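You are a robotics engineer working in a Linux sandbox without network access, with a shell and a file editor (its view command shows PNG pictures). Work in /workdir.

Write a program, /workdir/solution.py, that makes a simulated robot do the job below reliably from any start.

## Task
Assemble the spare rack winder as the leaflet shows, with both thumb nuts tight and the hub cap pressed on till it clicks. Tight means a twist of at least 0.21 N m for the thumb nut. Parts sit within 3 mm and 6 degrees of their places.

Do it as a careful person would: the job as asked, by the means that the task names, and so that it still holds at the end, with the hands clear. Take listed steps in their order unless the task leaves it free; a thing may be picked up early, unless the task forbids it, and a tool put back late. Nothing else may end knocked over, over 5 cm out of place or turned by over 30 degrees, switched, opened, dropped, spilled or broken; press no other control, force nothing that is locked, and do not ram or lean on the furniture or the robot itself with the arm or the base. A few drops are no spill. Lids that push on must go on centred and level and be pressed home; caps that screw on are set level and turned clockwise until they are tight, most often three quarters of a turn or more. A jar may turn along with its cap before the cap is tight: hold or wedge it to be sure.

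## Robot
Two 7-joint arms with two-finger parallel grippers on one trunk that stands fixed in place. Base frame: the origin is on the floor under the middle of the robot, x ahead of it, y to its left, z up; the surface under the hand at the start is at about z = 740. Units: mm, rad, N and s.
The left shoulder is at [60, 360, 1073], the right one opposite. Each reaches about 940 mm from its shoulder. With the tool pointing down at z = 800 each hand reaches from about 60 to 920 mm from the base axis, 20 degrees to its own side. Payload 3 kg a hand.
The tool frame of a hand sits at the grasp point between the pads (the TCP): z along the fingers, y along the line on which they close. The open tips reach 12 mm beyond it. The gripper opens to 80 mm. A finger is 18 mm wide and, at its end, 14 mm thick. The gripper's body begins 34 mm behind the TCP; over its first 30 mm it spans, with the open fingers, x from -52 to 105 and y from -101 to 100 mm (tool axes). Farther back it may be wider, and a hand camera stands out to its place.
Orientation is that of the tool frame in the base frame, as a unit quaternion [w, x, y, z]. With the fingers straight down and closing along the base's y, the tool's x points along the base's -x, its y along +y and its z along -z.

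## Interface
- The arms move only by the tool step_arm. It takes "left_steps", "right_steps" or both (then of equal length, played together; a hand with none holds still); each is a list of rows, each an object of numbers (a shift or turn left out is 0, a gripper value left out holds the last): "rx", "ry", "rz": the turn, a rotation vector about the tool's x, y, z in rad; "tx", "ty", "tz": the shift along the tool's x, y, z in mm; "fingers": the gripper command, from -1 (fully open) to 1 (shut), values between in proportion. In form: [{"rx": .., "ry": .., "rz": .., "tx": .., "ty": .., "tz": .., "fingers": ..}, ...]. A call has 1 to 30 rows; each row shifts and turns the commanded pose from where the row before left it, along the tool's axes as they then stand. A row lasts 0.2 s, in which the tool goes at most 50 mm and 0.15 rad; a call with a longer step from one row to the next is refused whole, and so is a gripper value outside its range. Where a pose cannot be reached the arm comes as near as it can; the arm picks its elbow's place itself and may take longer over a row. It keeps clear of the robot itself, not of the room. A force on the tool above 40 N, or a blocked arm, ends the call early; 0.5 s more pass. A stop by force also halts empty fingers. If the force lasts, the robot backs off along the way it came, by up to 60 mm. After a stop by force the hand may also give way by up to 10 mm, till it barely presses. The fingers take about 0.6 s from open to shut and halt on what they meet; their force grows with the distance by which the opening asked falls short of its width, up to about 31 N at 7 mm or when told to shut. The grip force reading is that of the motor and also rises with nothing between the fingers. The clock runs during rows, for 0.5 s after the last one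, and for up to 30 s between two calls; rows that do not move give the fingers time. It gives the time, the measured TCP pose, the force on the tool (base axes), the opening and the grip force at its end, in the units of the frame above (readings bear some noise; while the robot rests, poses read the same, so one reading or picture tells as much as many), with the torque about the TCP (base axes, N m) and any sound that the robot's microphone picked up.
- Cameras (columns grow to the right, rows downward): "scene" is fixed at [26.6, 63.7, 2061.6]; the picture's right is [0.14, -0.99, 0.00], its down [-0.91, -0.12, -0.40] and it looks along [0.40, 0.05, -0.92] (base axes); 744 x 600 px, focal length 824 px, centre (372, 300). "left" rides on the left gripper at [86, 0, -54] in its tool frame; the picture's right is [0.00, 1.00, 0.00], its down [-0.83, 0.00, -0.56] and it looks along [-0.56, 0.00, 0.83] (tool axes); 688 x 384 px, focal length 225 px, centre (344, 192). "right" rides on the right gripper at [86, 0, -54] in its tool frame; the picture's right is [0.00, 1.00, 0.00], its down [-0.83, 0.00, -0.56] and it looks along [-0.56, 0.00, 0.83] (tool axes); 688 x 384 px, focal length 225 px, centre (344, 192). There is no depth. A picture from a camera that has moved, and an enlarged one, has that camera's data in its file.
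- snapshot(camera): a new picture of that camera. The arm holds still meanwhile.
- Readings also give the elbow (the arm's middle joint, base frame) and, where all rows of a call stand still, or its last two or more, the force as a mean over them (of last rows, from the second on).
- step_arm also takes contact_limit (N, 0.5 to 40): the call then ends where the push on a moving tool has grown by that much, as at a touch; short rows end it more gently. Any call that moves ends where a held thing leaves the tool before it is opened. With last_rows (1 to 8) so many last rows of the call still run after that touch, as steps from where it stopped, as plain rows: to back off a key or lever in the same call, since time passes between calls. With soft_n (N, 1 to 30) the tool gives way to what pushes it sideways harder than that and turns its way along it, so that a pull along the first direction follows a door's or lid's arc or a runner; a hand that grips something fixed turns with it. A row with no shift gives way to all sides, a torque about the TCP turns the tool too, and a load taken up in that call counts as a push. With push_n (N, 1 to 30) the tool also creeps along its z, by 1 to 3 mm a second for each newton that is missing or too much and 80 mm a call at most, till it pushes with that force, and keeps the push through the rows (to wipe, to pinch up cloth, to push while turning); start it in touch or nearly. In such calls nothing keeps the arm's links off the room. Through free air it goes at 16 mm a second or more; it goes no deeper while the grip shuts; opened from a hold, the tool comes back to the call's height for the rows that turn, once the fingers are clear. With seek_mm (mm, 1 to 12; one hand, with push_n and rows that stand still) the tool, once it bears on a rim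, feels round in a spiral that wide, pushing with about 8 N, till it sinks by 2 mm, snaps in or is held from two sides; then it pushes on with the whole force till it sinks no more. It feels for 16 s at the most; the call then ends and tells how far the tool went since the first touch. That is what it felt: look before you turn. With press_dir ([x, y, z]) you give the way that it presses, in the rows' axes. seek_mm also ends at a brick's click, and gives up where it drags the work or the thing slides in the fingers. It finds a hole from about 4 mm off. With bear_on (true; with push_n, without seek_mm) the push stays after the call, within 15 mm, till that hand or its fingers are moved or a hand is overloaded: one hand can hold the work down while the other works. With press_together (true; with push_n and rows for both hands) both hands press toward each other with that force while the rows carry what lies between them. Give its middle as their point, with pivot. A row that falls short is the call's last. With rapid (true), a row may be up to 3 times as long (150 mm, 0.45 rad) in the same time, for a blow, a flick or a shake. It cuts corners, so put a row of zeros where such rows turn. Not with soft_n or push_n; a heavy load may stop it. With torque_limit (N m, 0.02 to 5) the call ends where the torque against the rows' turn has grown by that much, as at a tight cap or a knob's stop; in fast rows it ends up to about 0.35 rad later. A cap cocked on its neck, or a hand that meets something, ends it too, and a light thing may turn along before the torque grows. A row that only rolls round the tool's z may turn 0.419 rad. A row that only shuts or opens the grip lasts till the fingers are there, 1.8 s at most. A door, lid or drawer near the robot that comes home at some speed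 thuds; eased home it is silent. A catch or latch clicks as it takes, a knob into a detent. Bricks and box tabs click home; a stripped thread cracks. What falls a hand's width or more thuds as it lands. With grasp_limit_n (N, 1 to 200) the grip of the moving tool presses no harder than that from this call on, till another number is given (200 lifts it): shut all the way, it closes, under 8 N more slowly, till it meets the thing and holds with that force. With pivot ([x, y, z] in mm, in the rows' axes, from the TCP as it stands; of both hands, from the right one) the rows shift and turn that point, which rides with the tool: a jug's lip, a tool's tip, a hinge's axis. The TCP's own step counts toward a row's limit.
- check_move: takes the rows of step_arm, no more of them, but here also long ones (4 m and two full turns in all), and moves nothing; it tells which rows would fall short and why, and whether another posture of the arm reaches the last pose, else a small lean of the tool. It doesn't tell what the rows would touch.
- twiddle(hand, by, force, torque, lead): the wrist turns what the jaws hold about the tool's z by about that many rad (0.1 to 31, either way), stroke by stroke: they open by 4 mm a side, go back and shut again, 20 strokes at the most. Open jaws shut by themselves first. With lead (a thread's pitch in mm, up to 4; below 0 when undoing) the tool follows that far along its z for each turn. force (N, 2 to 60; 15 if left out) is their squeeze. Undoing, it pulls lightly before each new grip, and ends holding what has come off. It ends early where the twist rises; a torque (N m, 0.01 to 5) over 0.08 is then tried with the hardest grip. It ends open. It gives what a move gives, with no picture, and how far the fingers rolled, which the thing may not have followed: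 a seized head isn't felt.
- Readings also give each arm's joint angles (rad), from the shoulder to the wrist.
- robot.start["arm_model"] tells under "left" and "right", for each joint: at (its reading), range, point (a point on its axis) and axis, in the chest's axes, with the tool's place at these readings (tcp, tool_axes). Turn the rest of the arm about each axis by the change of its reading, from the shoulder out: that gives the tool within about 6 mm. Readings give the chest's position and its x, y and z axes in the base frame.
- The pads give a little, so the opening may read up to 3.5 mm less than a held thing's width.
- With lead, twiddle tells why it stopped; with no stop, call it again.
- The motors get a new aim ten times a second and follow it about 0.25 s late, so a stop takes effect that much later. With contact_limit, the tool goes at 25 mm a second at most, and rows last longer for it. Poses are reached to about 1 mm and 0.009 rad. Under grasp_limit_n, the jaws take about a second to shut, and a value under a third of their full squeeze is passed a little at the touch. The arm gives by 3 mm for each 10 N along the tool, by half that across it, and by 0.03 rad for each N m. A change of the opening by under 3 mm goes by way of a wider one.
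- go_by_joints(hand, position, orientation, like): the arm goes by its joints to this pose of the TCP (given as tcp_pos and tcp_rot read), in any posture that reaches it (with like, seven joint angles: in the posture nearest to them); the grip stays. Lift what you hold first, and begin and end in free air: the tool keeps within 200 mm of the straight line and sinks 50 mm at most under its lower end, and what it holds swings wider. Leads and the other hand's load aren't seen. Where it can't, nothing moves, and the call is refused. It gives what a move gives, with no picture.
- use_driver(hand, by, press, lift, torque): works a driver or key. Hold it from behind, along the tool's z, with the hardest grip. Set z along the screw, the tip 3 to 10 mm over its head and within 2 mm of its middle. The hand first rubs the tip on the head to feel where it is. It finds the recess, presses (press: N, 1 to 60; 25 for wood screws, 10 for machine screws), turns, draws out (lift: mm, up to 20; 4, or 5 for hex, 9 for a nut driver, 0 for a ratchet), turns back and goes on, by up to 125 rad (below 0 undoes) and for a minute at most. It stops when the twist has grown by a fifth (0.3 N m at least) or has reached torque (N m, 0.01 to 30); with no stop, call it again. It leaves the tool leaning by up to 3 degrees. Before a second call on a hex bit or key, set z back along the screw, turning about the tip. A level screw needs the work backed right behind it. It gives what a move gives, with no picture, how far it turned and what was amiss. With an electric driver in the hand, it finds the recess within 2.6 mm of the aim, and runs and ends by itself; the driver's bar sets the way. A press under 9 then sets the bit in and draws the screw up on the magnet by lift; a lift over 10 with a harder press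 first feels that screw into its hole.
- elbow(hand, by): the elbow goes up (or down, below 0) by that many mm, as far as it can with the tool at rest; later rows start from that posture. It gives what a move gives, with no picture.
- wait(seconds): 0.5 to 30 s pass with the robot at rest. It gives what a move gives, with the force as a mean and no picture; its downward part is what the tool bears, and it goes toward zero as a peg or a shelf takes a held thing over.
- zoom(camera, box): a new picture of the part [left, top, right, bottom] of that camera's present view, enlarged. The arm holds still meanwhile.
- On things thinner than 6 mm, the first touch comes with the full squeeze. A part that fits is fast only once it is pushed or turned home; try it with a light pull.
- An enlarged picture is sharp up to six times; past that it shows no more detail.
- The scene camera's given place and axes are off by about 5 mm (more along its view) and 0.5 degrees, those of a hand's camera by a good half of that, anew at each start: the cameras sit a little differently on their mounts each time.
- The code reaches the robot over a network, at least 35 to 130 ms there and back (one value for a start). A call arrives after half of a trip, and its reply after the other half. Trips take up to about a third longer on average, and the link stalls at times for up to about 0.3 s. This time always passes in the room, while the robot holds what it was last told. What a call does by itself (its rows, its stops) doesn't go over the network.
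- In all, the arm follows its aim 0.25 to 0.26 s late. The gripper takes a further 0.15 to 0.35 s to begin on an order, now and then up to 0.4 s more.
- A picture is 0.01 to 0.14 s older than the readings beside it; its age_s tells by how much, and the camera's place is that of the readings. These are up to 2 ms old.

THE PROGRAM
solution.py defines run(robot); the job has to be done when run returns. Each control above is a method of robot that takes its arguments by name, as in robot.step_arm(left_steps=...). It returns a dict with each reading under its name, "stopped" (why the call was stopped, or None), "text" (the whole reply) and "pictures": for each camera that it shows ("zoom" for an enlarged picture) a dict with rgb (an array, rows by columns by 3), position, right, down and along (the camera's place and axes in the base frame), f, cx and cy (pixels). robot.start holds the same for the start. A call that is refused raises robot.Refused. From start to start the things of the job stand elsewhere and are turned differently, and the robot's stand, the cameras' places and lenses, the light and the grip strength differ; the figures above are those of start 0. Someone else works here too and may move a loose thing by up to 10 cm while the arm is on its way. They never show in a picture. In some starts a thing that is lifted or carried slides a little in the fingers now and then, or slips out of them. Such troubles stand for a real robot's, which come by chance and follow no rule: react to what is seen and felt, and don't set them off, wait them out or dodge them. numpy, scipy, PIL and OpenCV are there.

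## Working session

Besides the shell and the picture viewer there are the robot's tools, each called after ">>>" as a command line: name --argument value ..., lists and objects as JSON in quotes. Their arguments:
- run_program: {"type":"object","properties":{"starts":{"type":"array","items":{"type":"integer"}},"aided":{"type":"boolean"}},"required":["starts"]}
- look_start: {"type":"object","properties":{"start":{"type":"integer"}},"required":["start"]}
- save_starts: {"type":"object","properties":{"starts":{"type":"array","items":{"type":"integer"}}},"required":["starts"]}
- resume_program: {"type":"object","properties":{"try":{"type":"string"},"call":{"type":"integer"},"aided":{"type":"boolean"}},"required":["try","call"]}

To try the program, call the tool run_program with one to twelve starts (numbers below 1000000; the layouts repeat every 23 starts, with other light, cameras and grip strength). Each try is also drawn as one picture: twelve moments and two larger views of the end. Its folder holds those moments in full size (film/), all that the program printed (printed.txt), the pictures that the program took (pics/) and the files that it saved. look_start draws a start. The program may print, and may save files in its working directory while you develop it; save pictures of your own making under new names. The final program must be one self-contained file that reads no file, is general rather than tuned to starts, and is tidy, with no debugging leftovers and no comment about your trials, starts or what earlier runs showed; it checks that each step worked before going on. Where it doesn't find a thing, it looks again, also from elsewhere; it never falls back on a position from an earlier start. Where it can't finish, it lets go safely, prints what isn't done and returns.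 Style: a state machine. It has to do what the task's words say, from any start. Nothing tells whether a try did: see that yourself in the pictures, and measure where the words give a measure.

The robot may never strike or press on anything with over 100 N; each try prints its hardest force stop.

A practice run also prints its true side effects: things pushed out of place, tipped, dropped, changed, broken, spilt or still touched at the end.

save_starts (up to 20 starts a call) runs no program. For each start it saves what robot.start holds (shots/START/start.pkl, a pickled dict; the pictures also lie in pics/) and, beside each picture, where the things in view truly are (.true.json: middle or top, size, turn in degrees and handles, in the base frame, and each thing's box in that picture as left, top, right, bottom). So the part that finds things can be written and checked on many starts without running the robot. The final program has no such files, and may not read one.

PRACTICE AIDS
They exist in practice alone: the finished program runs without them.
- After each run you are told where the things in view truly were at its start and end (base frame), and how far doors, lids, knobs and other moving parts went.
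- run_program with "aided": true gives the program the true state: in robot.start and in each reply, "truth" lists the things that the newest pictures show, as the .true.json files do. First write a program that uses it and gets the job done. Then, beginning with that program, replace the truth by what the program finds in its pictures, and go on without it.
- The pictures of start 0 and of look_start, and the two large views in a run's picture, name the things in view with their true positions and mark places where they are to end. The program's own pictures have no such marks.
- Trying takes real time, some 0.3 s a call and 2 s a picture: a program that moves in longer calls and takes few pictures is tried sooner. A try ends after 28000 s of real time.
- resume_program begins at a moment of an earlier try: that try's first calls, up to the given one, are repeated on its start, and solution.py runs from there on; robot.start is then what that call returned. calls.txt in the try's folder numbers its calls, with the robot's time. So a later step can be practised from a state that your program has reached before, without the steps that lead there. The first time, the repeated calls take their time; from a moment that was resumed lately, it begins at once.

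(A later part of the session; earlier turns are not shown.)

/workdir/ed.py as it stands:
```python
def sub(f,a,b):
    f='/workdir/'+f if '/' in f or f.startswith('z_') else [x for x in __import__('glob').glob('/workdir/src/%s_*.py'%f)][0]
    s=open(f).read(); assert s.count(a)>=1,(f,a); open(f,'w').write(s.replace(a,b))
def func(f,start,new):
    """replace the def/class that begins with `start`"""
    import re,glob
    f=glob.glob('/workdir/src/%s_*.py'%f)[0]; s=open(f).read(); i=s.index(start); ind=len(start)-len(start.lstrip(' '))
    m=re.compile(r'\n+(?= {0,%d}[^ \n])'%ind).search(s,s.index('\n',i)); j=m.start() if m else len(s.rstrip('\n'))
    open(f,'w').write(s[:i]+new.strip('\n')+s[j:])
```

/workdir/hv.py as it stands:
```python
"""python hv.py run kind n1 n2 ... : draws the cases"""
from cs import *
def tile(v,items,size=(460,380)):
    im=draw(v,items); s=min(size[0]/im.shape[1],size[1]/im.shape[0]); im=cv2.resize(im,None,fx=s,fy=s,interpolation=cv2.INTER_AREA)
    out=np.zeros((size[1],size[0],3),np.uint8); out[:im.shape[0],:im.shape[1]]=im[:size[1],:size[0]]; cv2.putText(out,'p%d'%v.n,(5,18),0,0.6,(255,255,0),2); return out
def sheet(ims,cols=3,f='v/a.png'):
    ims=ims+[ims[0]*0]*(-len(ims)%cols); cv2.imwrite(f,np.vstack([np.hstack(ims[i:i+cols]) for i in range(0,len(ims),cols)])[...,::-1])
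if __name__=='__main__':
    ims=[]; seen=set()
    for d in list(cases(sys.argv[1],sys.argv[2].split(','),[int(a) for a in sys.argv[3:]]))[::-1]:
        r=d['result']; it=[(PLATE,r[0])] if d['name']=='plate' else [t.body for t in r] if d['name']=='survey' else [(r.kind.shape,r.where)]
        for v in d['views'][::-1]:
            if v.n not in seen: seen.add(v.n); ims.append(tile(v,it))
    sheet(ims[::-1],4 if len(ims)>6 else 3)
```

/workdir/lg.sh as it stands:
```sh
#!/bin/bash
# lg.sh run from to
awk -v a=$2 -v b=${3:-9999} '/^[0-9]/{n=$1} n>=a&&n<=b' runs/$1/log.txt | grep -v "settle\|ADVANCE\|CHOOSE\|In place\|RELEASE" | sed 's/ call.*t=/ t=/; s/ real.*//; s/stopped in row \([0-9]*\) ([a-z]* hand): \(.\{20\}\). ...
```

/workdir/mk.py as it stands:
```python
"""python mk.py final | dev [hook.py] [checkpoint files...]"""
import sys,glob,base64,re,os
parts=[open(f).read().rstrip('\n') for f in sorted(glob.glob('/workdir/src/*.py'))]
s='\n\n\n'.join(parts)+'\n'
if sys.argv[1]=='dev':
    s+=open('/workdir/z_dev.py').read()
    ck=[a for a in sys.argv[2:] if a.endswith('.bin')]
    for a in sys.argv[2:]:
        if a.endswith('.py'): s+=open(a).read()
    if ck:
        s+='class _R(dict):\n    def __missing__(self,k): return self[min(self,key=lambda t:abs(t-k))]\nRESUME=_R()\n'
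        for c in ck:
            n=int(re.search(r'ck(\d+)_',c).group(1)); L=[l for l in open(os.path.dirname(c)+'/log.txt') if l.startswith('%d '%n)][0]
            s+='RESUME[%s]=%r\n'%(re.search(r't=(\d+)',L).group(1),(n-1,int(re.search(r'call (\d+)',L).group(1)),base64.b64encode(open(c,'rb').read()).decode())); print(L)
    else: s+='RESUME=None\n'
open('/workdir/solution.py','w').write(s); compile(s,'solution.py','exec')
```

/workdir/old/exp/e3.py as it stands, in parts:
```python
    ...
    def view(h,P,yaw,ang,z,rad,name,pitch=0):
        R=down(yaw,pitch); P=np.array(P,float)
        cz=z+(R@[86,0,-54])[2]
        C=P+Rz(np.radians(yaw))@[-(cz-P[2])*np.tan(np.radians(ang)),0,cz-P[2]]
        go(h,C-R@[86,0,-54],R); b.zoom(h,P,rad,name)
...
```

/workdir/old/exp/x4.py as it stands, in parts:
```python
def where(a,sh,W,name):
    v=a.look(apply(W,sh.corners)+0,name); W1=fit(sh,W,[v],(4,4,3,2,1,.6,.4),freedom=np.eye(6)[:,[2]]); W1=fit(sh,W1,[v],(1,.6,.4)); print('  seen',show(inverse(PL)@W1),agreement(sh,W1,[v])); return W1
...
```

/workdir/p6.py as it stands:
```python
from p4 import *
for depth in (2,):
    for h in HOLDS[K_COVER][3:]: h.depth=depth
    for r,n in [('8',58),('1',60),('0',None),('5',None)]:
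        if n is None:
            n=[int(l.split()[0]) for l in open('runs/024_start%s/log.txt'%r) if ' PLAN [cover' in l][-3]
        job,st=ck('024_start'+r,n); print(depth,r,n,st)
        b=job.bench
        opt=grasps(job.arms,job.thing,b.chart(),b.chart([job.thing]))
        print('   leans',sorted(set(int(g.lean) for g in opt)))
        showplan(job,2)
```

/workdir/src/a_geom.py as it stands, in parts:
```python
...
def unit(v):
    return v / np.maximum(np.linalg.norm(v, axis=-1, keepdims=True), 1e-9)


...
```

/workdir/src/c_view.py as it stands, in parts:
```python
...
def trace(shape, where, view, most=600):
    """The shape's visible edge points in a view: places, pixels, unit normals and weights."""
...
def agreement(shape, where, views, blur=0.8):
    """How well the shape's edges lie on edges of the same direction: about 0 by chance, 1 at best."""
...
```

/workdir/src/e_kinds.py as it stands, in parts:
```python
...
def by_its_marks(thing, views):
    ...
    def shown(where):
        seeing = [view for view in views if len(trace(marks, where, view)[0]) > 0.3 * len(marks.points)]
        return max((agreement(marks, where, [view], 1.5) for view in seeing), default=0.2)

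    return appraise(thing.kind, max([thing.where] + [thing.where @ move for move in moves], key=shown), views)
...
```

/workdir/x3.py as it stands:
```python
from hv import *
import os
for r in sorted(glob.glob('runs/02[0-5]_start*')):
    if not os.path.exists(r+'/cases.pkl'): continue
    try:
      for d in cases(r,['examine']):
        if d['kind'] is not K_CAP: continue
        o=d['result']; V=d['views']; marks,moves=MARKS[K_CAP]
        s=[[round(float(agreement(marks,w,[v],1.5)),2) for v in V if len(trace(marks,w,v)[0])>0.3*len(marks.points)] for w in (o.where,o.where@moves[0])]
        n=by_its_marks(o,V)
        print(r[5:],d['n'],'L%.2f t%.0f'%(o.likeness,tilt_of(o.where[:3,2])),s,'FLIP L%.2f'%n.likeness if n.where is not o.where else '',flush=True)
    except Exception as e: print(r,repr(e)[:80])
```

View /workdir/v/a.png

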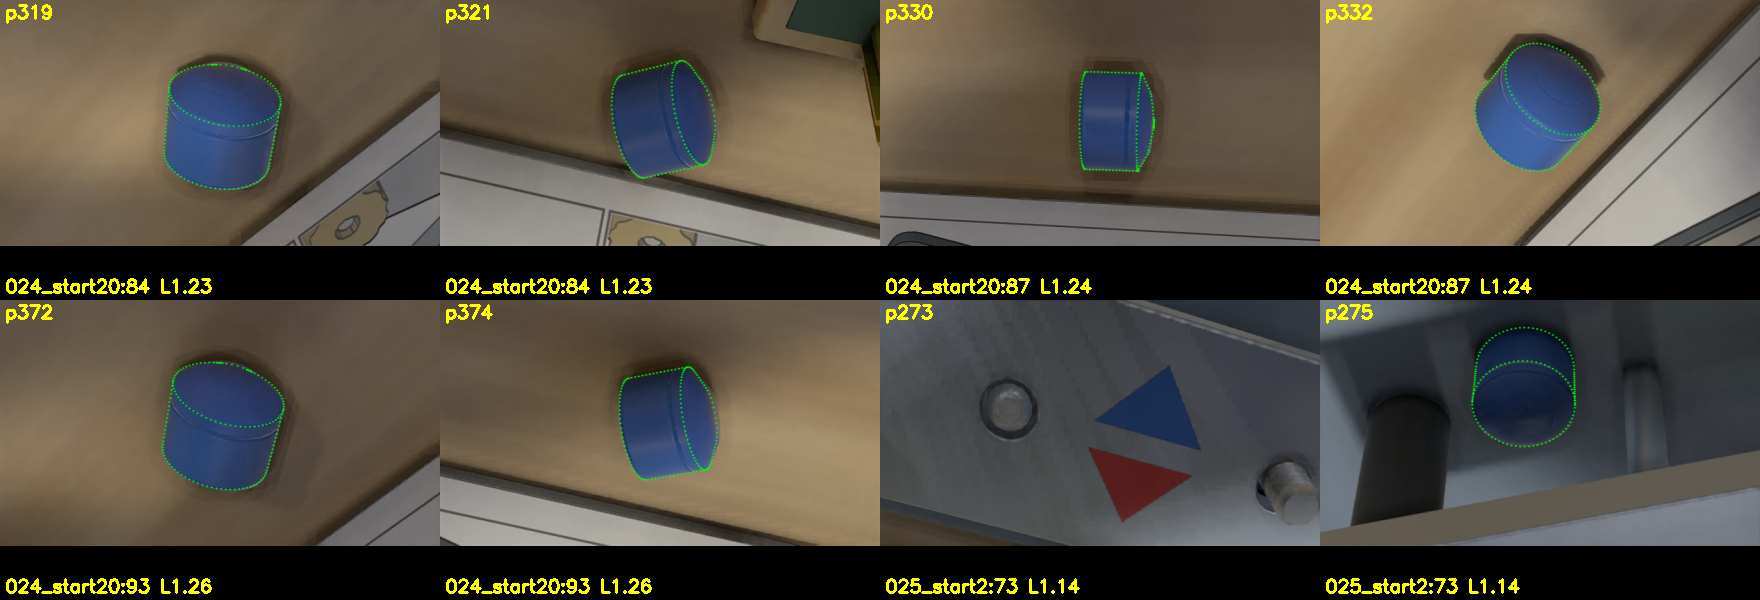

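```bash
cd /workdir && export OMP_NUM_THREADS=1 && python - <<'E'
from ed import *
sub('e','''        seeing = [view for view in views if len(trace(marks, where, view)[0]) > 0.3 * len(marks.points)]
        return max((agreement(marks, where, [view], 1.5) for view in seeing), default=0.2)
''','''        facing = [view for view in views if abs(unit(view.eye - thing.centre) @ where[:3, 2]) > 0.25]
        seeing = [view for view in facing if len(trace(marks, where, view)[0]) > 0.3 * len(marks.points)]
        return max((agreement(marks, where, [view], 1.5) for view in seeing), default=0.35)
''')
E
python x3.py > o1.txt 2>&1; grep FLIP o1.txt; python p6.py | tail -5; python mk.py dev
```

```text
025_start9 27 L1.30 t48 [[], [0.6, 0.57]] FLIP L1.28
2 5 175 State.PLAN
   leans [-174, -168, -150, -144, -138, 150, 168, 174, 180]
   cover plate [452.27 -39.23 744.33] tilt 180 2288 1.0s [array([431.,   1., 740.])]
     c274 g62 h3 lean -138 left tilt 42 | p132 None hand tilt 60 z 894 part tilt 78  5.1s
     c274 g62 h4 lean -138 left tilt 42 | p132 None hand tilt 60 z 877 part tilt 78  5.1s
```

>>> run_program --starts '[232,234,236,237,238,239,240,241,242,244,249,252]'

```text
start 232: the program ran to its end; ended at 1118 s after 650 calls; force stops 0; side effects: none; picture: runs/026_start232/film.png
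truly, at the start (base frame, mm): wire drum middle [527.0, 287.0, 754.0], turned -46.0 degrees; wire drum middle [406.0, 176.0, 747.0], turned -83.0 degrees; large gear middle [756.0, 298.0, 758.0], turned 134.0 degrees; ratchet wheel middle [652.0, 111.0, 762.0], turned -20.0 degrees; small gear middle [552.0, 214.0, 759.0], turned 153.0 degrees; pawl middle [520.0, -77.0, 750.0], turned -46.0 degrees; spacer sleeve middle [723.0, -402.0, 773.0], turned 116.0 degrees; spacer sleeve middle [479.0, -368.0, 764.0], turned 11.0 degrees; cover plate middle [713.0, -290.0, 761.0], turned -90.0 degrees; crank handle middle [522.0, -291.0, 754.0], turned 5.0 degrees; thumb nut middle [731.0, 40.0, 747.0], turned 145.0 degrees; thumb nut middle [823.0, -288.0, 747.0], turned 163.0 degrees; hub cap middle [545.0, -237.0, 757.0], turned -11.0 degrees; beige parts board middle [643.0, -290.0, 755.0], turned -90.0 degrees; green parts board middle [643.0, 230.0, 744.0], turned -90.0 degrees; winder wall plate middle [618.0, -30.0, 792.0], turned -90.0 degrees
truly, at the end (base frame, mm): wire drum middle [616.0, -10.0, 755.0], turned -120.0 degrees; wire drum middle [616.0, -11.0, 769.0], turned -115.0 degrees; large gear middle [616.0, -11.0, 785.0], turned 31.0 degrees; ratchet wheel middle [616.0, -56.0, 761.0], turned -29.0 degrees; small gear middle [616.0, -56.0, 784.0], turned 135.0 degrees; pawl middle [589.0, -70.0, 758.0], turned -108.0 degrees; spacer sleeve middle [616.0, -102.0, 772.0], turned -21.0 degrees; spacer sleeve middle [617.0, 42.0, 772.0], turned 57.0 degrees; cover plate middle [616.0, -30.0, 799.0], turned -90.0 degrees; crank handle middle [641.0, -87.0, 837.0], turned -51.0 degrees; thumb nut middle [616.0, 41.0, 811.0], turned 131.0 degrees; thumb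 nut middle [616.0, -103.0, 811.0], turned 158.0 degrees; hub cap middle [616.0, -56.0, 842.0], turned 1.0 degrees; red t-shirt middle [690.0, 474.0, 776.0]; yellow t-shirt middle [706.0, -534.0, 776.0]; blue wash tub middle [698.0, -538.0, 762.0], turned 90.0 degrees
end: left 0 states 157 calls 650 real 2343 cpu 276

start 234: the program ran to its end; ended at 1259 s after 684 calls; force stops 0; side effects: none; picture: runs/026_start234/film.png
truly, at the start (base frame, mm): wire drum middle [521.0, 248.0, 753.0], turned 47.0 degrees; wire drum middle [426.0, 159.0, 747.0], turned -163.0 degrees; large gear middle [668.0, 255.0, 758.0], turned 6.0 degrees; ratchet wheel middle [492.0, 7.0, 753.0], turned -174.0 degrees; small gear middle [761.0, -37.0, 750.0], turned 73.0 degrees; pawl middle [741.0, 226.0, 759.0], turned 151.0 degrees; spacer sleeve middle [490.0, -391.0, 764.0], turned -149.0 degrees; spacer sleeve middle [490.0, -213.0, 764.0], turned -180.0 degrees; cover plate middle [713.0, -290.0, 761.0], turned -90.0 degrees; crank handle middle [719.0, -100.0, 749.0], turned -73.0 degrees; thumb nut middle [500.0, -92.0, 747.0], turned -99.0 degrees; thumb nut middle [453.0, -441.0, 747.0], turned -160.0 degrees; hub cap middle [495.0, -411.0, 750.0], turned -93.0 degrees; green parts board middle [643.0, 230.0, 744.0], turned -90.0 degrees; winder wall plate middle [618.0, -30.0, 792.0], turned -90.0 degrees; winder leaflet middle [910.0, -64.0, 873.0], turned -86.0 degrees
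truly, at the end (base frame, mm): wire drum middle [618.0, -11.0, 755.0], turned -23.0 degrees; wire drum middle [619.0, -11.0, 769.0], turned -179.0 degrees; large gear middle [618.0, -11.0, 785.0], turned -17.0 degrees; ratchet wheel middle [618.0, -56.0, 761.0], turned -179.0 degrees; small gear middle [618.0, -56.0, 784.0], turned 84.0 degrees; pawl middle [592.0, -71.0, 758.0], turned -109.0 degrees; spacer sleeve middle [619.0, -103.0, 772.0], turned -136.0 degrees; spacer sleeve middle [618.0, 41.0, 772.0], turned -161.0 degrees; cover plate middle [618.0, -32.0, 799.0], turned -90.0 degrees; crank handle middle [644.0, -88.0, 837.0], turned -51.0 degrees; thumb nut middle [618.0, 41.0, 811.0], turned -118.0 degrees; thumb nut middle [619.0, -103.0, 811.0], turned -148.0 degrees; hub cap middle [618.0, -56.0, 842.0], turned 164.0 degrees; red t-shirt middle [690.0, 474.0, 776.0]; yellow t-shirt middle [706.0, -534.0, 776.0]; blue wash tub middle [698.0, -538.0, 762.0], turned 90.0 degrees
The ratchet wheel does not show under the hand.
The ratchet wheel is not where it seemed to be.
grasp: the right arm was stopped: stopped in row 4 (right hand): the held thing left the tool; the commanded pose is now the measured one
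The wire drum has slipped out of the fingers.
end: left 0 states 180 calls 684 real 2518 cpu 312

start 236: the program ran to its end; ended at 1078 s after 618 calls; force stops 0; side effects: none; picture: runs/026_start236/film.png
truly, at the start (base frame, mm): wire drum middle [795.0, 453.0, 756.0], turned 120.0 degrees; wire drum middle [687.0, 446.0, 756.0], turned -99.0 degrees; large gear middle [483.0, 406.0, 749.0], turned -51.0 degrees; ratchet wheel middle [846.0, 375.0, 753.0], turned -130.0 degrees; small gear middle [649.0, 292.0, 759.0], turned 121.0 degrees; pawl middle [810.0, 128.0, 750.0], turned -57.0 degrees; spacer sleeve middle [552.0, -104.0, 748.0], turned 92.0 degrees; spacer sleeve middle [641.0, -116.0, 773.0], turned 67.0 degrees; cover plate middle [763.0, -140.0, 761.0], turned -90.0 degrees; crank handle middle [471.0, 147.0, 750.0], turned 40.0 degrees; thumb nut middle [516.0, 81.0, 747.0], turned 14.0 degrees; thumb nut middle [584.0, -217.0, 756.0], turned -82.0 degrees; hub cap middle [817.0, 36.0, 748.0], turned -71.0 degrees; beige parts board middle [693.0, -140.0, 755.0], turned -90.0 degrees; yellow t-shirt middle [756.0, -384.0, 776.0]; blue wash tub middle [748.0, -388.0, 762.0], turned 90.0 degrees
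truly, at the end (base frame, mm): wire drum middle [670.0, 143.0, 755.0], turned -25.0 degrees; wire drum middle [670.0, 143.0, 769.0], turned 129.0 degrees; large gear middle [670.0, 143.0, 785.0], turned -81.0 degrees; ratchet wheel middle [671.0, 98.0, 761.0], turned -148.0 degrees; small gear middle [671.0, 98.0, 784.0], turned 111.0 degrees; pawl middle [645.0, 82.0, 758.0], turned -109.0 degrees; spacer sleeve middle [669.0, 195.0, 772.0], turned 176.0 degrees; spacer sleeve middle [671.0, 51.0, 772.0], turned 80.0 degrees; cover plate middle [671.0, 122.0, 799.0], turned -89.0 degrees; crank handle middle [696.0, 66.0, 837.0], turned -51.0 degrees; thumb nut middle [669.0, 195.0, 811.0], turned 10.0 degrees; thumb nut middle [672.0, 51.0, 811.0], turned -81.0 degrees; hub cap middle [671.0, 98.0, 842.0], turned -70.0 degrees; green parts board middle [693.0, 380.0, 744.0], turned -90.0 degrees; red t-shirt middle [740.0, 624.0, 776.0]
end: left 0 states 157 calls 618 real 2190 cpu 222

start 237: the program ran to its end; ended at 1120 s after 562 calls; force stops 0; side effects: none; picture: runs/026_start237/film.png
truly, at the start (base frame, mm): wire drum middle [750.0, 252.0, 756.0], turned 136.0 degrees; wire drum middle [587.0, 320.0, 747.0], turned 113.0 degrees; large gear middle [918.0, 382.0, 749.0], turned -142.0 degrees; ratchet wheel middle [581.0, 21.0, 753.0], turned 133.0 degrees; small gear middle [602.0, 155.0, 750.0], turned -153.0 degrees; pawl middle [828.0, 182.0, 745.0], turned -3.0 degrees; spacer sleeve middle [831.0, 79.0, 764.0], turned 90.0 degrees; spacer sleeve middle [599.0, -68.0, 764.0], turned 161.0 degrees; cover plate middle [813.0, -190.0, 761.0], turned -90.0 degrees; crank handle middle [619.0, -225.0, 754.0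], turned 36.0 degrees; thumb nut middle [674.0, -78.0, 756.0], turned -67.0 degrees; thumb nut middle [775.0, -71.0, 756.0], turned 92.0 degrees; hub cap middle [759.0, -204.0, 757.0], turned -99.0 degrees; beige parts board middle [743.0, -190.0, 755.0], turned -90.0 degrees; winder wall plate middle [718.0, 70.0, 792.0], turned -90.0 degrees; yellow t-shirt middle [806.0, -434.0, 776.0]
truly, at the end (base frame, mm): wire drum middle [718.0, 90.0, 769.0], turned 127.0 degrees; wire drum middle [718.0, 90.0, 755.0], turned 84.0 degrees; large gear middle [1001.0, 378.0, 749.0], turned -141.0 degrees; ratchet wheel middle [718.0, 45.0, 761.0], turned 136.0 degrees; small gear middle [602.0, 155.0, 750.0], turned -153.0 degrees; pawl middle [691.0, 30.0, 758.0], turned -108.0 degrees; spacer sleeve middle [831.0, 79.0, 764.0], turned 90.0 degrees; spacer sleeve middle [599.0, -68.0, 764.0], turned 161.0 degrees; cover plate middle [813.0, -190.0, 761.0], turned -90.0 degrees; crank handle middle [619.0, -225.0, 754.0], turned 36.0 degrees; thumb nut middle [674.0, -78.0, 756.0], turned -67.0 degrees; thumb nut middle [775.0, -71.0, 756.0], turned 92.0 degrees; hub cap middle [759.0, -204.0, 757.0], turned -99.0 degrees
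The pawl is pushed to where it can be gripped.
The pawl is not where it seemed to be.
The fingers did not close on the pawl.
The pawl is not where it seemed to be.
The large gear is pushed to where it can be gripped.
The large gear is not where it seemed to be.
end: left 12 states 97 calls 562 real 1857 cpu 296

start 238: the program ran to its end; ended at 1102 s after 632 calls; force stops 0; side effects: none; picture: runs/026_start238/film.png
truly, at the start (base frame, mm): wire drum middle [536.0, 196.0, 756.0], turned -10.0 degrees; wire drum middle [749.0, 189.0, 756.0], turned 12.0 degrees; large gear middle [734.0, 349.0, 758.0], turned 7.0 degrees; ratchet wheel middle [475.0, 94.0, 753.0], turned -144.0 degrees; small gear middle [739.0, -20.0, 750.0], turned -92.0 degrees; pawl middle [551.0, 293.0, 759.0], turned 108.0 degrees; spacer sleeve middle [517.0, -15.0, 764.0], turned 146.0 degrees; spacer sleeve middle [743.0, -61.0, 764.0], turned -169.0 degrees; cover plate middle [713.0, -240.0, 761.0], turned -90.0 degrees; crank handle middle [585.0, -332.0, 758.0], turned -165.0 degrees; thumb nut middle [601.0, -140.0, 756.0], turned 37.0 degrees; thumb nut middle [499.0, 34.0, 747.0], turned 175.0 degrees; hub cap middle [452.0, -164.0, 748.0], turned 30.0 degrees; green parts board middle [643.0, 280.0, 744.0], turned -90.0 degrees; winder wall plate middle [618.0, 20.0, 792.0], turned -90.0 degrees; beige parts board middle [643.0, -240.0, 755.0], turned -90.0 degrees
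truly, at the end (base frame, mm): wire drum middle [620.0, 42.0, 755.0], turned -25.0 degrees; wire drum middle [621.0, 42.0, 769.0], turned -64.0 degrees; large gear middle [621.0, 42.0, 785.0], turned -54.0 degrees; ratchet wheel middle [620.0, -4.0, 761.0], turned -164.0 degrees; small gear middle [620.0, -4.0, 784.0], turned -93.0 degrees; pawl middle [593.0, -18.0, 758.0], turned -108.0 degrees; spacer sleeve middle [620.0, 93.0, 772.0], turned 149.0 degrees; spacer sleeve middle [619.0, -50.0, 772.0], turned -157.0 degrees; cover plate middle [620.0, 22.0, 799.0], turned -90.0 degrees; crank handle middle [645.0, -35.0, 837.0], turned -51.0 degrees; thumb nut middle [620.0, -51.0, 811.0], turned 23.0 degrees; thumb nut middle [621.0, 93.0, 811.0], turned 143.0 degrees; hub cap middle [620.0, -4.0, 842.0], turned 30.0 degrees; red t-shirt middle [690.0, 524.0, 776.0]; yellow t-shirt middle [706.0, -484.0, 776.0]; blue wash tub middle [698.0, -488.0, 762.0], turned 90.0 degrees
end: left 0 states 163 calls 632 real 2266 cpu 251

start 239: the program ran to its end; ended at 1372 s after 731 calls; force stops 0; side effects: none; picture: runs/026_start239/film.png
truly, at the start (base frame, mm): wire drum middle [513.0, 139.0, 747.0], turned -51.0 degrees; wire drum middle [648.0, 297.0, 756.0], turned 61.0 degrees; large gear middle [793.0, 308.0, 758.0], turned -90.0 degrees; ratchet wheel middle [829.0, 29.0, 753.0], turned -175.0 degrees; small gear middle [628.0, -6.0, 750.0], turned -123.0 degrees; pawl middle [792.0, 190.0, 759.0], turned 159.0 degrees; spacer sleeve middle [664.0, -168.0, 773.0], turned 99.0 degrees; spacer sleeve middle [606.0, -291.0, 764.0], turned -69.0 degrees; cover plate middle [813.0, -290.0, 761.0], turned -90.0 degrees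; crank handle middle [612.0, -199.0, 754.0], turned 1.0 degrees; thumb nut middle [755.0, -179.0, 756.0], turned -14.0 degrees; thumb nut middle [613.0, -129.0, 747.0], turned -8.0 degrees; hub cap middle [698.0, -212.0, 757.0], turned -85.0 degrees; beige parts board middle [743.0, -290.0, 755.0], turned -90.0 degrees; green parts board middle [743.0, 230.0, 744.0], turned -90.0 degrees; winder wall plate middle [718.0, -30.0, 792.0], turned -90.0 degrees
truly, at the end (base frame, mm): wire drum middle [715.0, -12.0, 769.0], turned -52.0 degrees; wire drum middle [714.0, -12.0, 755.0], turned 33.0 degrees; large gear middle [714.0, -12.0, 785.0], turned 164.0 degrees; ratchet wheel middle [715.0, -56.0, 761.0], turned 168.0 degrees; small gear middle [715.0, -57.0, 784.0], turned -137.0 degrees; pawl middle [689.0, -72.0, 758.0], turned -109.0 degrees; spacer sleeve middle [714.0, 41.0, 772.0], turned 118.0 degrees; spacer sleeve middle [716.0, -103.0, 772.0], turned -59.0 degrees; cover plate middle [715.0, -32.0, 799.0], turned -89.0 degrees; crank handle middle [740.0, -87.0, 837.0], turned -50.0 degrees; thumb nut middle [715.0, -103.0, 811.0], turned -41.0 degrees; thumb nut middle [714.0, 41.0, 811.0], turned -26.0 degrees; hub cap middle [715.0, -56.0, 842.0], turned -79.0 degrees
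The crank handle on the shaft does not show.
carry: the crank handle is no longer in the fingers
The crank handle has slipped out of the fingers.
recover: the right arm was stopped: stopped in row 1 (right hand): the held thing left the tool; the commanded pose is now the measured one
end: left 0 states 184 calls 731 real 2571 cpu 335

start 240: the program ran to its end; ended at 1864 s after 1054 calls; force stops 0; side effects: none; picture: runs/026_start240/film.png
truly, at the start (base frame, mm): wire drum middle [668.0, 216.0, 756.0], turned 113.0 degrees; wire drum middle [536.0, 201.0, 747.0], turned -135.0 degrees; large gear middle [599.0, 314.0, 749.0], turned -36.0 degrees; ratchet wheel middle [580.0, 55.0, 753.0], turned 150.0 degrees; small gear middle [617.0, 114.0, 750.0], turned 40.0 degrees; pawl middle [805.0, -24.0, 750.0], turned 165.0 degrees; spacer sleeve middle [590.0, -210.0, 764.0], turned 62.0 degrees; spacer sleeve middle [588.0, -368.0, 764.0], turned -151.0 degrees; cover plate middle [813.0, -240.0, 761.0], turned -90.0 degrees; crank handle middle [736.0, -235.0, 758.0], turned 177.0 degrees; thumb nut middle [593.0, -129.0, 747.0], turned 78.0 degrees; thumb nut middle [876.0, -277.0, 747.0], turned -117.0 degrees; hub cap middle [641.0, 20.0, 748.0], turned -44.0 degrees; beige parts board middle [743.0, -240.0, 755.0], turned -90.0 degrees; green parts board middle [743.0, 280.0, 744.0], turned -90.0 degrees; winder wall plate middle [718.0, 20.0, 792.0], turned -90.0 degrees
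truly, at the end (base frame, mm): wire drum middle [716.0, 38.0, 755.0], turned 96.0 degrees; wire drum middle [717.0, 38.0, 769.0], turned -133.0 degrees; large gear middle [717.0, 38.0, 785.0], turned -58.0 degrees; ratchet wheel middle [717.0, -7.0, 761.0], turned 136.0 degrees; small gear middle [717.0, -7.0, 784.0], turned 33.0 degrees; pawl middle [691.0, -23.0, 758.0], turned -114.0 degrees; spacer sleeve middle [717.0, 90.0, 772.0], turned 77.0 degrees; spacer sleeve middle [717.0, -54.0, 772.0], turned -145.0 degrees; cover plate middle [716.0, 18.0, 799.0], turned -90.0 degrees; crank handle middle [743.0, -38.0, 837.0], turned -49.0 degrees; thumb nut middle [716.0, 90.0, 811.0], turned 68.0 degrees; thumb nut middle [717.0, -54.0, 811.0], turned -122.0 degrees; hub cap middle [717.0, -7.0, 842.0], turned -47.0 degrees
The wire drum does not show under the hand.
The wire drum is not where it seemed to be.
The crank handle on the shaft does not show.
The hub cap did not go on.
adjust: there is no way to take hold of the pawl on the pin
adjust: there is no way to take hold of the pawl on the pin
adjust: there is no way to take hold of the pawl on the pin
adjust: there is no way to take hold of the pawl on the pin
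adjust: there is no way to take hold of the pawl on the pin
adjust: there is no way to take hold of the pawl on the pin
adjust: there is no way to take hold of the pawl on the pin
adjust: there is no way to take hold of the pawl on the pin
adjust: there is no way to take hold of the pawl on the pin
adjust: there is no way to take hold of the pawl on the pin
adjust: there is no way to take hold of the pawl on the pin
adjust: there is no way to take hold of the pawl on the pin
adjust: there is no way to take hold of the pawl on the pin
adjust: there is no way to take hold of the pawl on the pin
adjust: there is no way to take hold of the pawl on the pin
adjust: there is no way to take hold of the pawl on the pin
adjust: there is no way to take hold of the pawl on the pin
adjust: there is no way to take hold of the pawl on the pin
adjust: there is no way to take hold of the pawl on the pin
adjust: there is no way to take hold of the pawl on the pin
adjust: there is no way to take hold of the pawl on the pin
adjust: there is no way to take hold of the pawl on the pin
adjust: there is no way to take hold of the pawl on the pin
adjust: there is no way to take hold of the pawl on the pin
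adjust: there is no way to take hold of the pawl on the pin
adjust: there is no way to take hold of the pawl on the pin
adjust: there is no way to take hold of the pawl on the pin
adjust: there is no way to take hold of the pawl on the pin
adjust: there is no way to take hold of the pawl on the pin
adjust: there is no way to take hold of the pawl on the pin
adjust: there is no way to take hold of the pawl on the pin
adjust: there is no way to take hold of the pawl on the pin
adjust: there is no way to take hold of the pawl on the pin
adjust: there is no way to take hold of the pawl on the pin
adjust: there is no way to take hold of the pawl on the pin
adjust: there is no way to take hold of the pawl on the pin
adjust: there is no way to take hold of the pawl on the pin
end: left 1 states 334 calls 1054 real 3171 cpu 391

start 241: the program ran to its end; ended at 1440 s after 739 calls; force stops 0; side effects: none; picture: runs/026_start241/film.png
truly, at the start (base frame, mm): wire drum middle [582.0, 408.0, 756.0], turned 165.0 degrees; wire drum middle [511.0, 132.0, 747.0], turned -33.0 degrees; large gear middle [690.0, 454.0, 758.0], turned -90.0 degrees; ratchet wheel middle [779.0, 388.0, 753.0], turned -123.0 degrees; small gear middle [586.0, 285.0, 759.0], turned 63.0 degrees; pawl middle [384.0, 380.0, 750.0], turned 9.0 degrees; spacer sleeve middle [747.0, 45.0, 764.0], turned -73.0 degrees; spacer sleeve middle [762.0, -165.0, 764.0], turned 61.0 degrees; cover plate middle [713.0, -140.0, 761.0], turned -90.0 degrees; crank handle middle [582.0, -250.0, 758.0], turned -157.0 degrees; thumb nut middle [714.0, 143.0, 747.0], turned 165.0 degrees; thumb nut middle [524.0, -155.0, 751.0], turned -151.0 degrees; hub cap middle [478.0, -61.0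, 748.0], turned -6.0 degrees; beige parts board middle [643.0, -140.0, 755.0], turned -90.0 degrees; winder wall plate middle [618.0, 120.0, 792.0], turned -90.0 degrees; green parts board middle [640.0, 376.0, 744.0], turned -90.0 degrees
truly, at the end (base frame, mm): wire drum middle [615.0, 140.0, 755.0], turned 137.0 degrees; wire drum middle [615.0, 140.0, 769.0], turned -61.0 degrees; large gear middle [615.0, 140.0, 785.0], turned -122.0 degrees; ratchet wheel middle [616.0, 95.0, 761.0], turned -147.0 degrees; small gear middle [615.0, 95.0, 784.0], turned 18.0 degrees; pawl middle [589.0, 80.0, 758.0], turned -107.0 degrees; spacer sleeve middle [615.0, 192.0, 772.0], turned -34.0 degrees; spacer sleeve middle [615.0, 49.0, 772.0], turned 77.0 degrees; cover plate middle [615.0, 120.0, 799.0], turned -90.0 degrees; crank handle middle [641.0, 64.0, 837.0], turned -50.0 degrees; thumb nut middle [615.0, 192.0, 811.0], turned 143.0 degrees; thumb nut middle [616.0, 48.0, 811.0], turned -149.0 degrees; hub cap middle [615.0, 95.0, 842.0], turned -12.0 degrees; green parts board middle [640.0, 376.0, 744.0], turned -90.0 degrees; red t-shirt middle [690.0, 624.0, 776.0]; yellow t-shirt middle [706.0, -384.0, 776.0]
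grasp: the right arm was stopped: stopped in row 4 (right hand): the held thing left the tool; the commanded pose is now the measured one
The wire drum has slipped out of the fingers.
carry: the small gear is no longer in the fingers
The small gear has slipped out of the fingers.
recover: the left arm was stopped: stopped in row 1 (left hand): the held thing left the tool; the commanded pose is now the measured one
The hub cap does not show under the hand.
The hub cap is not where it seemed to be.
end: left 0 states 188 calls 739 real 2648 cpu 333

start 242: the program ran to its end; ended at 1300 s after 709 calls; force stops 0; side effects: none; picture: runs/026_start242/film.png
truly, at the start (base frame, mm): wire drum middle [786.0, 321.0, 756.0], turned 83.0 degrees; wire drum middle [586.0, 344.0, 747.0], turned -95.0 degrees; large gear middle [883.0, 455.0, 755.0], turned 95.0 degrees; ratchet wheel middle [834.0, 177.0, 753.0], turned -121.0 degrees; small gear middle [843.0, 381.0, 759.0], turned -64.0 degrees; pawl middle [834.0, 53.0, 750.0], turned -39.0 degrees; spacer sleeve middle [588.0, 118.0, 764.0], turned -78.0 degrees; spacer sleeve middle [603.0, -140.0, 748.0], turned -92.0 degrees; cover plate middle [813.0, -140.0, 761.0], turned -90.0 degrees; crank handle middle [738.0, -80.0, 784.0], turned -90.0 degrees; thumb nut middle [621.0, -68.0, 749.0], turned -134.0 degrees; thumb nut middle [829.0, -21.0, 756.0], turned -30.0 degrees; hub cap middle [558.0, -156.0, 748.0], turned -15.0 degrees; beige parts board middle [743.0, -140.0, 755.0], turned -90.0 degrees; green parts board middle [747.0, 372.0, 744.0], turned -90.0 degrees; winder wall plate middle [718.0, 120.0, 792.0], turned -90.0 degrees
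truly, at the end (base frame, mm): wire drum middle [718.0, 142.0, 769.0], turned 64.0 degrees; wire drum middle [718.0, 142.0, 755.0], turned -83.0 degrees; large gear middle [718.0, 142.0, 785.0], turned 71.0 degrees; ratchet wheel middle [717.0, 97.0, 761.0], turned -136.0 degrees; small gear middle [717.0, 97.0, 784.0], turned -91.0 degrees; pawl middle [689.0, 82.0, 758.0], turned -109.0 degrees; spacer sleeve middle [719.0, 194.0, 772.0], turned -76.0 degrees; spacer sleeve middle [715.0, 50.0, 772.0], turned 157.0 degrees; cover plate middle [717.0, 122.0, 799.0], turned -92.0 degrees; crank handle middle [741.0, 65.0, 837.0], turned -52.0 degrees; thumb nut middle [716.0, 50.0, 811.0], turned -127.0 degrees; thumb nut middle [719.0, 194.0, 811.0], turned 12.0 degrees; hub cap middle [717.0, 97.0, 842.0], turned 5.0 degrees
The large gear is pushed to where it can be gripped.
The large gear is not where it seemed to be.
end: left 0 states 171 calls 709 real 2628 cpu 347

start 244: the program ran to its end; ended at 1248 s after 691 calls; force stops 0; side effects: none; picture: runs/026_start244/film.png
truly, at the start (base frame, mm): wire drum middle [545.0, 274.0, 747.0], turned 25.0 degrees; wire drum middle [563.0, 382.0, 747.0], turned -96.0 degrees; large gear middle [848.0, 374.0, 758.0], turned 101.0 degrees; ratchet wheel middle [686.0, 343.0, 762.0], turned -173.0 degrees; small gear middle [575.0, 144.0, 750.0], turned -144.0 degrees; pawl middle [835.0, 73.0, 750.0], turned 167.0 degrees; spacer sleeve middle [665.0, -162.0, 773.0], turned -40.0 degrees; spacer sleeve middle [675.0, -200.0, 773.0], turned 26.0 degrees; cover plate middle [813.0, -190.0, 761.0], turned -90.0 degrees; crank handle middle [608.0, 53.0, 750.0], turned -58.0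 degrees; thumb nut middle [726.0, -236.0, 756.0], turned -26.0 degrees; thumb nut middle [582.0, -79.0, 747.0], turned -100.0 degrees; hub cap middle [822.0, -12.0, 748.0], turned -171.0 degrees; green parts board middle [743.0, 330.0, 744.0], turned -90.0 degrees; beige parts board middle [743.0, -190.0, 755.0], turned -90.0 degrees; winder wall plate middle [718.0, 70.0, 792.0], turned -90.0 degrees
truly, at the end (base frame, mm): wire drum middle [717.0, 93.0, 769.0], turned 25.0 degrees; wire drum middle [718.0, 94.0, 755.0], turned -128.0 degrees; large gear middle [717.0, 93.0, 785.0], turned 72.0 degrees; ratchet wheel middle [718.0, 49.0, 761.0], turned 166.0 degrees; small gear middle [717.0, 49.0, 784.0], turned -133.0 degrees; pawl middle [691.0, 34.0, 758.0], turned -107.0 degrees; spacer sleeve middle [717.0, 145.0, 772.0], turned -42.0 degrees; spacer sleeve middle [717.0, 1.0, 772.0], turned 23.0 degrees; cover plate middle [718.0, 74.0, 799.0], turned -90.0 degrees; crank handle middle [742.0, 17.0, 837.0], turned -52.0 degrees; thumb nut middle [718.0, 1.0, 811.0], turned -24.0 degrees; thumb nut middle [718.0, 145.0, 811.0], turned -107.0 degrees; hub cap middle [718.0, 48.0, 842.0], turned -158.0 degrees
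The wire drum does not show under the hand.
The wire drum is not where it seemed to be.
The hub cap is moved to a free spot first.
end: left 0 states 176 calls 691 real 2432 cpu 271

start 249: the program ran to its end; ended at 1133 s after 662 calls; force stops 0; side effects: none; picture: runs/026_start249/film.png
truly, at the start (base frame, mm): wire drum middle [407.0, 465.0, 747.0], turned -32.0 degrees; wire drum middle [702.0, 280.0, 756.0], turned 162.0 degrees; large gear middle [567.0, 246.0, 758.0], turned -101.0 degrees; ratchet wheel middle [462.0, 146.0, 753.0], turned -122.0 degrees; small gear middle [714.0, 124.0, 750.0], turned 9.0 degrees; pawl middle [491.0, 286.0, 750.0], turned 158.0 degrees; spacer sleeve middle [439.0, -88.0, 764.0], turned 109.0 degrees; spacer sleeve middle [507.0, -358.0, 764.0], turned -45.0 degrees; cover plate middle [713.0, -190.0, 761.0], turned -90.0 degrees; crank handle middle [632.0, -153.0, 784.0], turned -32.0 degrees; thumb nut middle [531.0, -43.0, 747.0], turned 126.0 degrees; thumb nut middle [474.0, 73.0, 747.0], turned 54.0 degrees; hub cap middle [523.0, -169.0, 750.0], turned 89.0 degrees; beige parts board middle [643.0, -190.0, 755.0], turned -90.0 degrees; green parts board middle [643.0, 330.0, 744.0], turned -90.0 degrees; yellow t-shirt middle [706.0, -434.0, 776.0]
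truly, at the end (base frame, mm): wire drum middle [611.0, 93.0, 755.0], turned -32.0 degrees; wire drum middle [611.0, 93.0, 769.0], turned 142.0 degrees; large gear middle [611.0, 93.0, 785.0], turned -118.0 degrees; ratchet wheel middle [610.0, 48.0, 761.0], turned -135.0 degrees; small gear middle [610.0, 48.0, 784.0], turned 6.0 degrees; pawl middle [583.0, 34.0, 758.0], turned -110.0 degrees; spacer sleeve middle [613.0, 144.0, 772.0], turned 115.0 degrees; spacer sleeve middle [608.0, 1.0, 772.0], turned 7.0 degrees; cover plate middle [610.0, 73.0, 799.0], turned -91.0 degrees; crank handle middle [635.0, 16.0, 837.0], turned -51.0 degrees; thumb nut middle [609.0, 1.0, 811.0], turned 104.0 degrees; thumb nut middle [612.0, 145.0, 811.0], turned 31.0 degrees; hub cap middle [610.0, 48.0, 842.0], turned 50.0 degrees; red t-shirt middle [690.0, 574.0, 776.0]; yellow t-shirt middle [706.0, -434.0, 776.0]; white wash tub middle [698.0, 578.0, 762.0], turned 90.0 degrees
The fingers did not close on the thumb nut.
end: left 0 states 165 calls 662 real 2468 cpu 316

start 252: the program ran to its end; ended at 1474 s after 799 calls; force stops 0; side effects: none; picture: runs/026_start252/film.png
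truly, at the start (base frame, mm): wire drum middle [673.0, 249.0, 756.0], turned 152.0 degrees; wire drum middle [480.0, 153.0, 747.0], turned 160.0 degrees; large gear middle [596.0, 384.0, 758.0], turned 159.0 degrees; ratchet wheel middle [477.0, 67.0, 753.0], turned -125.0 degrees; small gear middle [521.0, 307.0, 754.0], turned -159.0 degrees; pawl middle [776.0, 304.0, 745.0], turned 111.0 degrees; spacer sleeve middle [480.0, 14.0, 764.0], turned -128.0 degrees; spacer sleeve middle [450.0, -179.0, 764.0], turned -23.0 degrees; cover plate middle [713.0, -190.0, 761.0], turned -90.0 degrees; crank handle middle [584.0, -289.0, 758.0], turned 12.0 degrees; thumb nut middle [728.0, 110.0, 747.0], turned 135.0 degrees; thumb nut middle [736.0, 42.0, 747.0], turned 5.0 degrees; hub cap middle [537.0, -201.0, 757.0], turned 13.0 degrees; beige parts board middle [643.0, -190.0, 755.0], turned -90.0 degrees; winder wall plate middle [618.0, 70.0, 792.0], turned -90.0 degrees; green parts board middle [643.0, 330.0, 744.0], turned -90.0 degrees
truly, at the end (base frame, mm): wire drum middle [617.0, 94.0, 755.0], turned 142.0 degrees; wire drum middle [617.0, 94.0, 769.0], turned 133.0 degrees; large gear middle [617.0, 94.0, 785.0], turned 121.0 degrees; ratchet wheel middle [616.0, 49.0, 761.0], turned -135.0 degrees; small gear middle [616.0, 48.0, 784.0], turned 171.0 degrees; pawl middle [589.0, 34.0, 758.0], turned -111.0 degrees; spacer sleeve middle [618.0, 145.0, 772.0], turned -108.0 degrees; spacer sleeve middle [615.0, 2.0, 772.0], turned 4.0 degrees; cover plate middle [617.0, 74.0, 799.0], turned -91.0 degrees; crank handle middle [641.0, 17.0, 837.0], turned -52.0 degrees; thumb nut middle [618.0, 145.0, 811.0], turned 112.0 degrees; thumb nut middle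 [615.0, 1.0, 811.0], turned -21.0 degrees; hub cap middle [616.0, 48.0, 842.0], turned 32.0 degrees; red t-shirt middle [690.0, 574.0, 776.0]; yellow t-shirt middle [706.0, -434.0, 776.0]; white wash tub middle [698.0, 578.0, 762.0], turned 90.0 degrees
carry: the right arm was stopped: stopped in row 20 (right hand): the held thing left the tool; the commanded pose is now the measured one
The pawl has slipped out of the fingers.
carry: the left arm was stopped: stopped in row 8 (left hand): the held thing left the tool; the commanded pose is now the measured one
The wire drum has slipped out of the fingers.
The fingers did not close on the small gear.
The fingers did not close on the thumb nut.
The thumb nut is not where it seemed to be.
end: left 0 states 195 calls 799 real 2718 cpu 341
```

```bash
cd /workdir && W=200 ./lg.sh 026_start237 12 100 | cut -c1-250 | grep -v "settle\|plate p\|held p" | awk 'NR<200' | grep -v "ALIGN\|INSERT\|^ at \|CHECK\|mounted p"
```

```text
15 INSPECT [pawl on the pin] t=179
 examine p79 pawl [839. 191.9 746.8] t89 y176.9 off 0.7 L1.25
16 PLAN [pawl on the pin] t=188
17 MAKE_ROOM [pawl on the pin] t=188
 >> The pawl is pushed to where it can be gripped.
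18 INSPECT [pawl on the pin] t=219
 examine p93 pawl [776.7 141.4 760. ] t94 y-93.5 off 18.1 L0.10
 >> The pawl is not where it seemed to be.
19 SURVEY [pawl on the pin] t=224
 found 18s plate [ 813 -189] t1 1.14, gear [917 381] t3 1.15, drum [750 253] t1 1.28, drum [587 320] t1 1.28, cap [ 759 -203] t6 1.22, nut [775 -70] t0 1.24, nut [674 -77] t1 1.26, gear [602 155] t3 0
21 INSPECT [pawl on the pin] t=265
 examine p123 pawl [833.2 162. 747.4] t90 y163.7 off 0.5 L1.27
22 PLAN [pawl on the pin] t=299
 grasp left c67 lean78 op36 h1 [824. 154. 756.] tilt21 tw44 st649 
23 GRASP [pawl on the pin] t=299
 loose p126 [-1.2 0.3] L1.26
24 CARRY [pawl on the pin] t=313
 placing c91 [538. -3. 758.] tilt0 tw52 st522 part [544.8 4.4 747.2] t91 y149.8
25 SET_DOWN [pawl on the pin] t=320
 stop: r6 the force on the too [538.8 -3.1 757.9] [0.5 0. 0.7]
26 INSPECT [pawl on the pin] t=327
 examine p140 pawl [542.7 5.7 747. ] t87 y148.0 off 5.2 L1.28
27 PLAN [pawl on the pin] t=332
 grasp right c68 lean90 op30 h0 [532. -11. 758.] tilt3 tw-24 st519 
28 GRASP [pawl on the pin] t=344
 loose p144 [ 0.4 -0.4] L1.20
29 CARRY [pawl on the pin] t=355
 placing c88 [501. 2. 767.] tilt54 tw-6 st640 part [501. 8.4 744.2] t38 y-172.5
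30 SET_DOWN [pawl on the pin] t=364
 stop: r6 the force on the too [501.9 2.3 766.5] [-0.9 -0.2 0.4]
31 INSPECT [pawl on the pin] t=371
 examine p160 pawl [501.7 4.9 747. ] t90 y-172.5 off 9.7 L1.31
32 PLAN [pawl on the pin] t=380
 grasp right c50 lean78 op30 h0 [505. -17. 755.] tilt12 tw19 st467 
33 GRASP [pawl on the pin] t=380
 loose p163 [-0.1 1.3] L1.33
 stop: r7 the force on the too [504. -13.9 758. ] [ 0.1 -0.4 1.6]
 >> The fingers did not close on the pawl.
34 INSPECT [pawl on the pin] t=398
 examine p172 pawl [489.1 4.5 775.4] t148 y-45.4 off 18.6 L0.20
 >> The pawl is not where it seemed to be.
35 SURVEY [pawl on the pin] t=404
 found 14s plate [ 813 -189] t1 1.14, gear [918 382] t3 1.15, drum [750 253] t1 1.27, drum [587 319] t0 1.28, cap [ 759 -203] t7 1.23, nut [775 -70] t2 1.25, nut [674 -78] t2 1.27, gear [602 155] t4 0
37 INSPECT [pawl on the pin] t=444
 examine p201 pawl [509.7 31.3 748.6] t90 y102.1 off 1.6 L1.27
38 PLAN [pawl on the pin] t=466
 grasp left c53 lean-42 op30 h0 [490. 27. 759.] tilt48 tw-70 st424 
39 GRASP [pawl on the pin] t=466
 loose p205 [ 0.7 -0.9] L1.33
40 CARRY [pawl on the pin] t=488
 placing c24 [545. 5. 762.] tilt36 tw-51 st530 part [541.3 -1.3 740.8] t[-2.6 -6. ] y161.4
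41 SET_DOWN [pawl on the pin] t=498
42 INSPECT [pawl on the pin] t=505
 examine p222 pawl [542.7 -3.1 739.5] t[-0. 0.1] y159.6 off 1.6 L1.32
43 PLAN [pawl on the pin] t=512
 grasp left c12 lean18 op30 h0 [543. -5. 761.] tilt18 tw11 st581 
44 GRASP [pawl on the pin] t=512
 loose p225 [0.3 0.3] L1.31
45 CARRY [pawl on the pin] t=527
 placing c28 [686. 20. 778.] tilt17 tw-84 st596 part [688.2 20.3 757.5] t[-0. 0.] y70.0
52 INSPECT [wire drum on the axle] t=552
 examine p249 wire drum [587.4 319.3 740.3] t[0.1 0.3] y0.2 off 0.8 L1.22
53 PLAN [wire drum on the axle] t=561
 grasp left c9 lean-12 op70 h0 [586. 320. 756.] tilt12 tw4 st424 
54 GRASP [wire drum on the axle] t=561
 loose p252 [-0.2 0.7] L1.11
55 CARRY [wire drum on the axle] t=574
 placing c14 [718. 91. 812.] tilt11 tw-7 st600 part [718.1 89.8 794.8] t[-0. -0.] y-30.1
62 INSPECT [wire drum on the axle] t=593
 examine p274 wire drum [750. 252.4 749.3] t[-0.1 -0.1] y-6.4 off 0.7 L1.10
63 PLAN [wire drum on the axle] t=600
 grasp left c9 lean-12 op70 h0 [750. 254. 765.] tilt12 tw-48 st619 
64 GRASP [wire drum on the axle] t=600
 loose p277 [0. 0.1] L1.00
65 CARRY [wire drum on the axle] t=616
 placing c10 [719. 93. 810.] tilt12 tw-43 st622 part [718. 90.3 793.8] t[ 0. -0.] y-15.0
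72 INSPECT [large gear on the axle] t=635
 examine p300 large gear [918. 381.7 740.2] t[-0. -0.1] y7.9 off 0.7 L0.96
73 PLAN [large gear on the axle] t=644
74 MAKE_ROOM [large gear on the axle] t=644
 >> The large gear is pushed to where it can be gripped.
75 INSPECT [large gear on the axle] t=674
 examine p310 large gear [897.3 334.7 743.7] t[2.5 2.1] y3.8 off 12.1 L-0.00
 >> The large gear is not where it seemed to be.
76 SURVEY [large gear on the axle] t=681
 found 3s plate [ 813 -189] t1 1.14, cap [ 759 -204] t5 1.22, nut [775 -71] t0 1.27, nut [674 -78] t2 1.27, gear [602 155] t4 0.91, sleeve [831 79] t1 1.19, sleeve [599 -68] t1 1.21, handle [ 620 -226
78 SURVEY [large gear on the axle] t=724
 found 3s plate [ 813 -189] t1 1.14, cap [ 759 -203] t6 1.24, nut [775 -70] t2 1.25, nut [674 -78] t1 1.28, gear [602 154] t4 0.88, sleeve [831 80] t1 1.19, sleeve [599 -68] t1 1.21, handle [ 620 -226
80 SURVEY [large gear on the axle] t=765
 found 4s plate [ 813 -189] t1 1.15, cap [ 759 -203] t2 1.23, nut [775 -70] t0 1.26, nut [674 -78] t2 1.18, gear [602 155] t2 0.93, sleeve [831 79] t1 1.21, sleeve [599 -68] t1 1.21, handle [ 619 -226
82 SURVEY [large gear on the axle] t=805
 found 4s plate [ 813 -189] t1 1.15, cap [ 759 -204] t6 1.23, nut [774 -70] t2 1.27, nut [674 -78] t1 1.26, gear [603 155] t3 0.92, sleeve [831 80] t1 1.20, sleeve [599 -68] t1 1.23, handle [ 619 -226
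84 SURVEY [large gear on the axle] t=848
 found 4s plate [ 812 -189] t1 1.14, cap [ 759 -203] t3 1.23, nut [775 -70] t1 1.26, nut [674 -77] t1 1.28, gear [602 155] t3 0.95, sleeve [831 79] t1 1.19, sleeve [599 -68] t1 1.21, handle [ 619 -227
86 SURVEY [large gear on the axle] t=890
 found 3s plate [ 813 -189] t1 1.16, cap [ 759 -203] t3 1.23, nut [775 -70] t0 1.26, nut [674 -77] t1 1.17, gear [602 155] t4 0.94, sleeve [831 79] t1 1.19, sleeve [599 -68] t1 1.21, handle [ 620 -226
88 SURVEY [large gear on the axle] t=933
 found 4s plate [ 813 -190] t2 1.15, cap [ 759 -204] t8 1.22, nut [775 -70] t2 1.25, nut [674 -78] t1 1.29, gear [602 154] t4 0.92, sleeve [831 79] t1 1.17, sleeve [599 -68] t1 1.20, handle [ 619 -226
90 SURVEY [large gear on the axle] t=975
 found 7s plate [ 813 -189] t2 1.13, cap [ 759 -203] t3 1.22, nut [775 -70] t1 1.26, nut [674 -77] t2 1.28, gear [602 155] t2 0.96, sleeve [831 80] t1 1.21, sleeve [599 -68] t1 1.20, handle [ 620 -226
92 SURVEY [large gear on the axle] t=1019
 found 6s plate [ 813 -190] t2 1.16, cap [ 759 -204] t8 1.22, nut [775 -71] t1 1.27, nut [674 -78] t1 1.25, gear [602 155] t2 0.92, sleeve [831 79] t1 1.20, sleeve [599 -68] t1 1.21, handle [ 620 -226
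94 SURVEY [large gear on the axle] t=1066
 found 4s plate [ 813 -189] t1 1.15, cap [ 759 -204] t5 1.22, nut [775 -71] t1 1.26, nut [674 -78] t2 1.28, gear [603 155] t3 0.94, sleeve [831 79] t1 1.18, sleeve [599 -68] t1 1.21, handle [ 619 -226
96 LET_GO [large gear on the axle] t=1109
97 FINISH [large gear on the axle] t=1116
 >> Not done: large gear on the axle.
 >> Not done: small gear on the shaft.
 >> Not done: spacer sleeve on the left stud.
 >> Not done: spacer sleeve on the right stud.
 >> Not done: cover plate on the sleeves.
 >> Not done: thumb nut on the left stud.
 >> Not done: thumb nut on the right stud.
 >> Not done: crank handle on the shaft.
 >> Not done: hub cap on the shaft.
```

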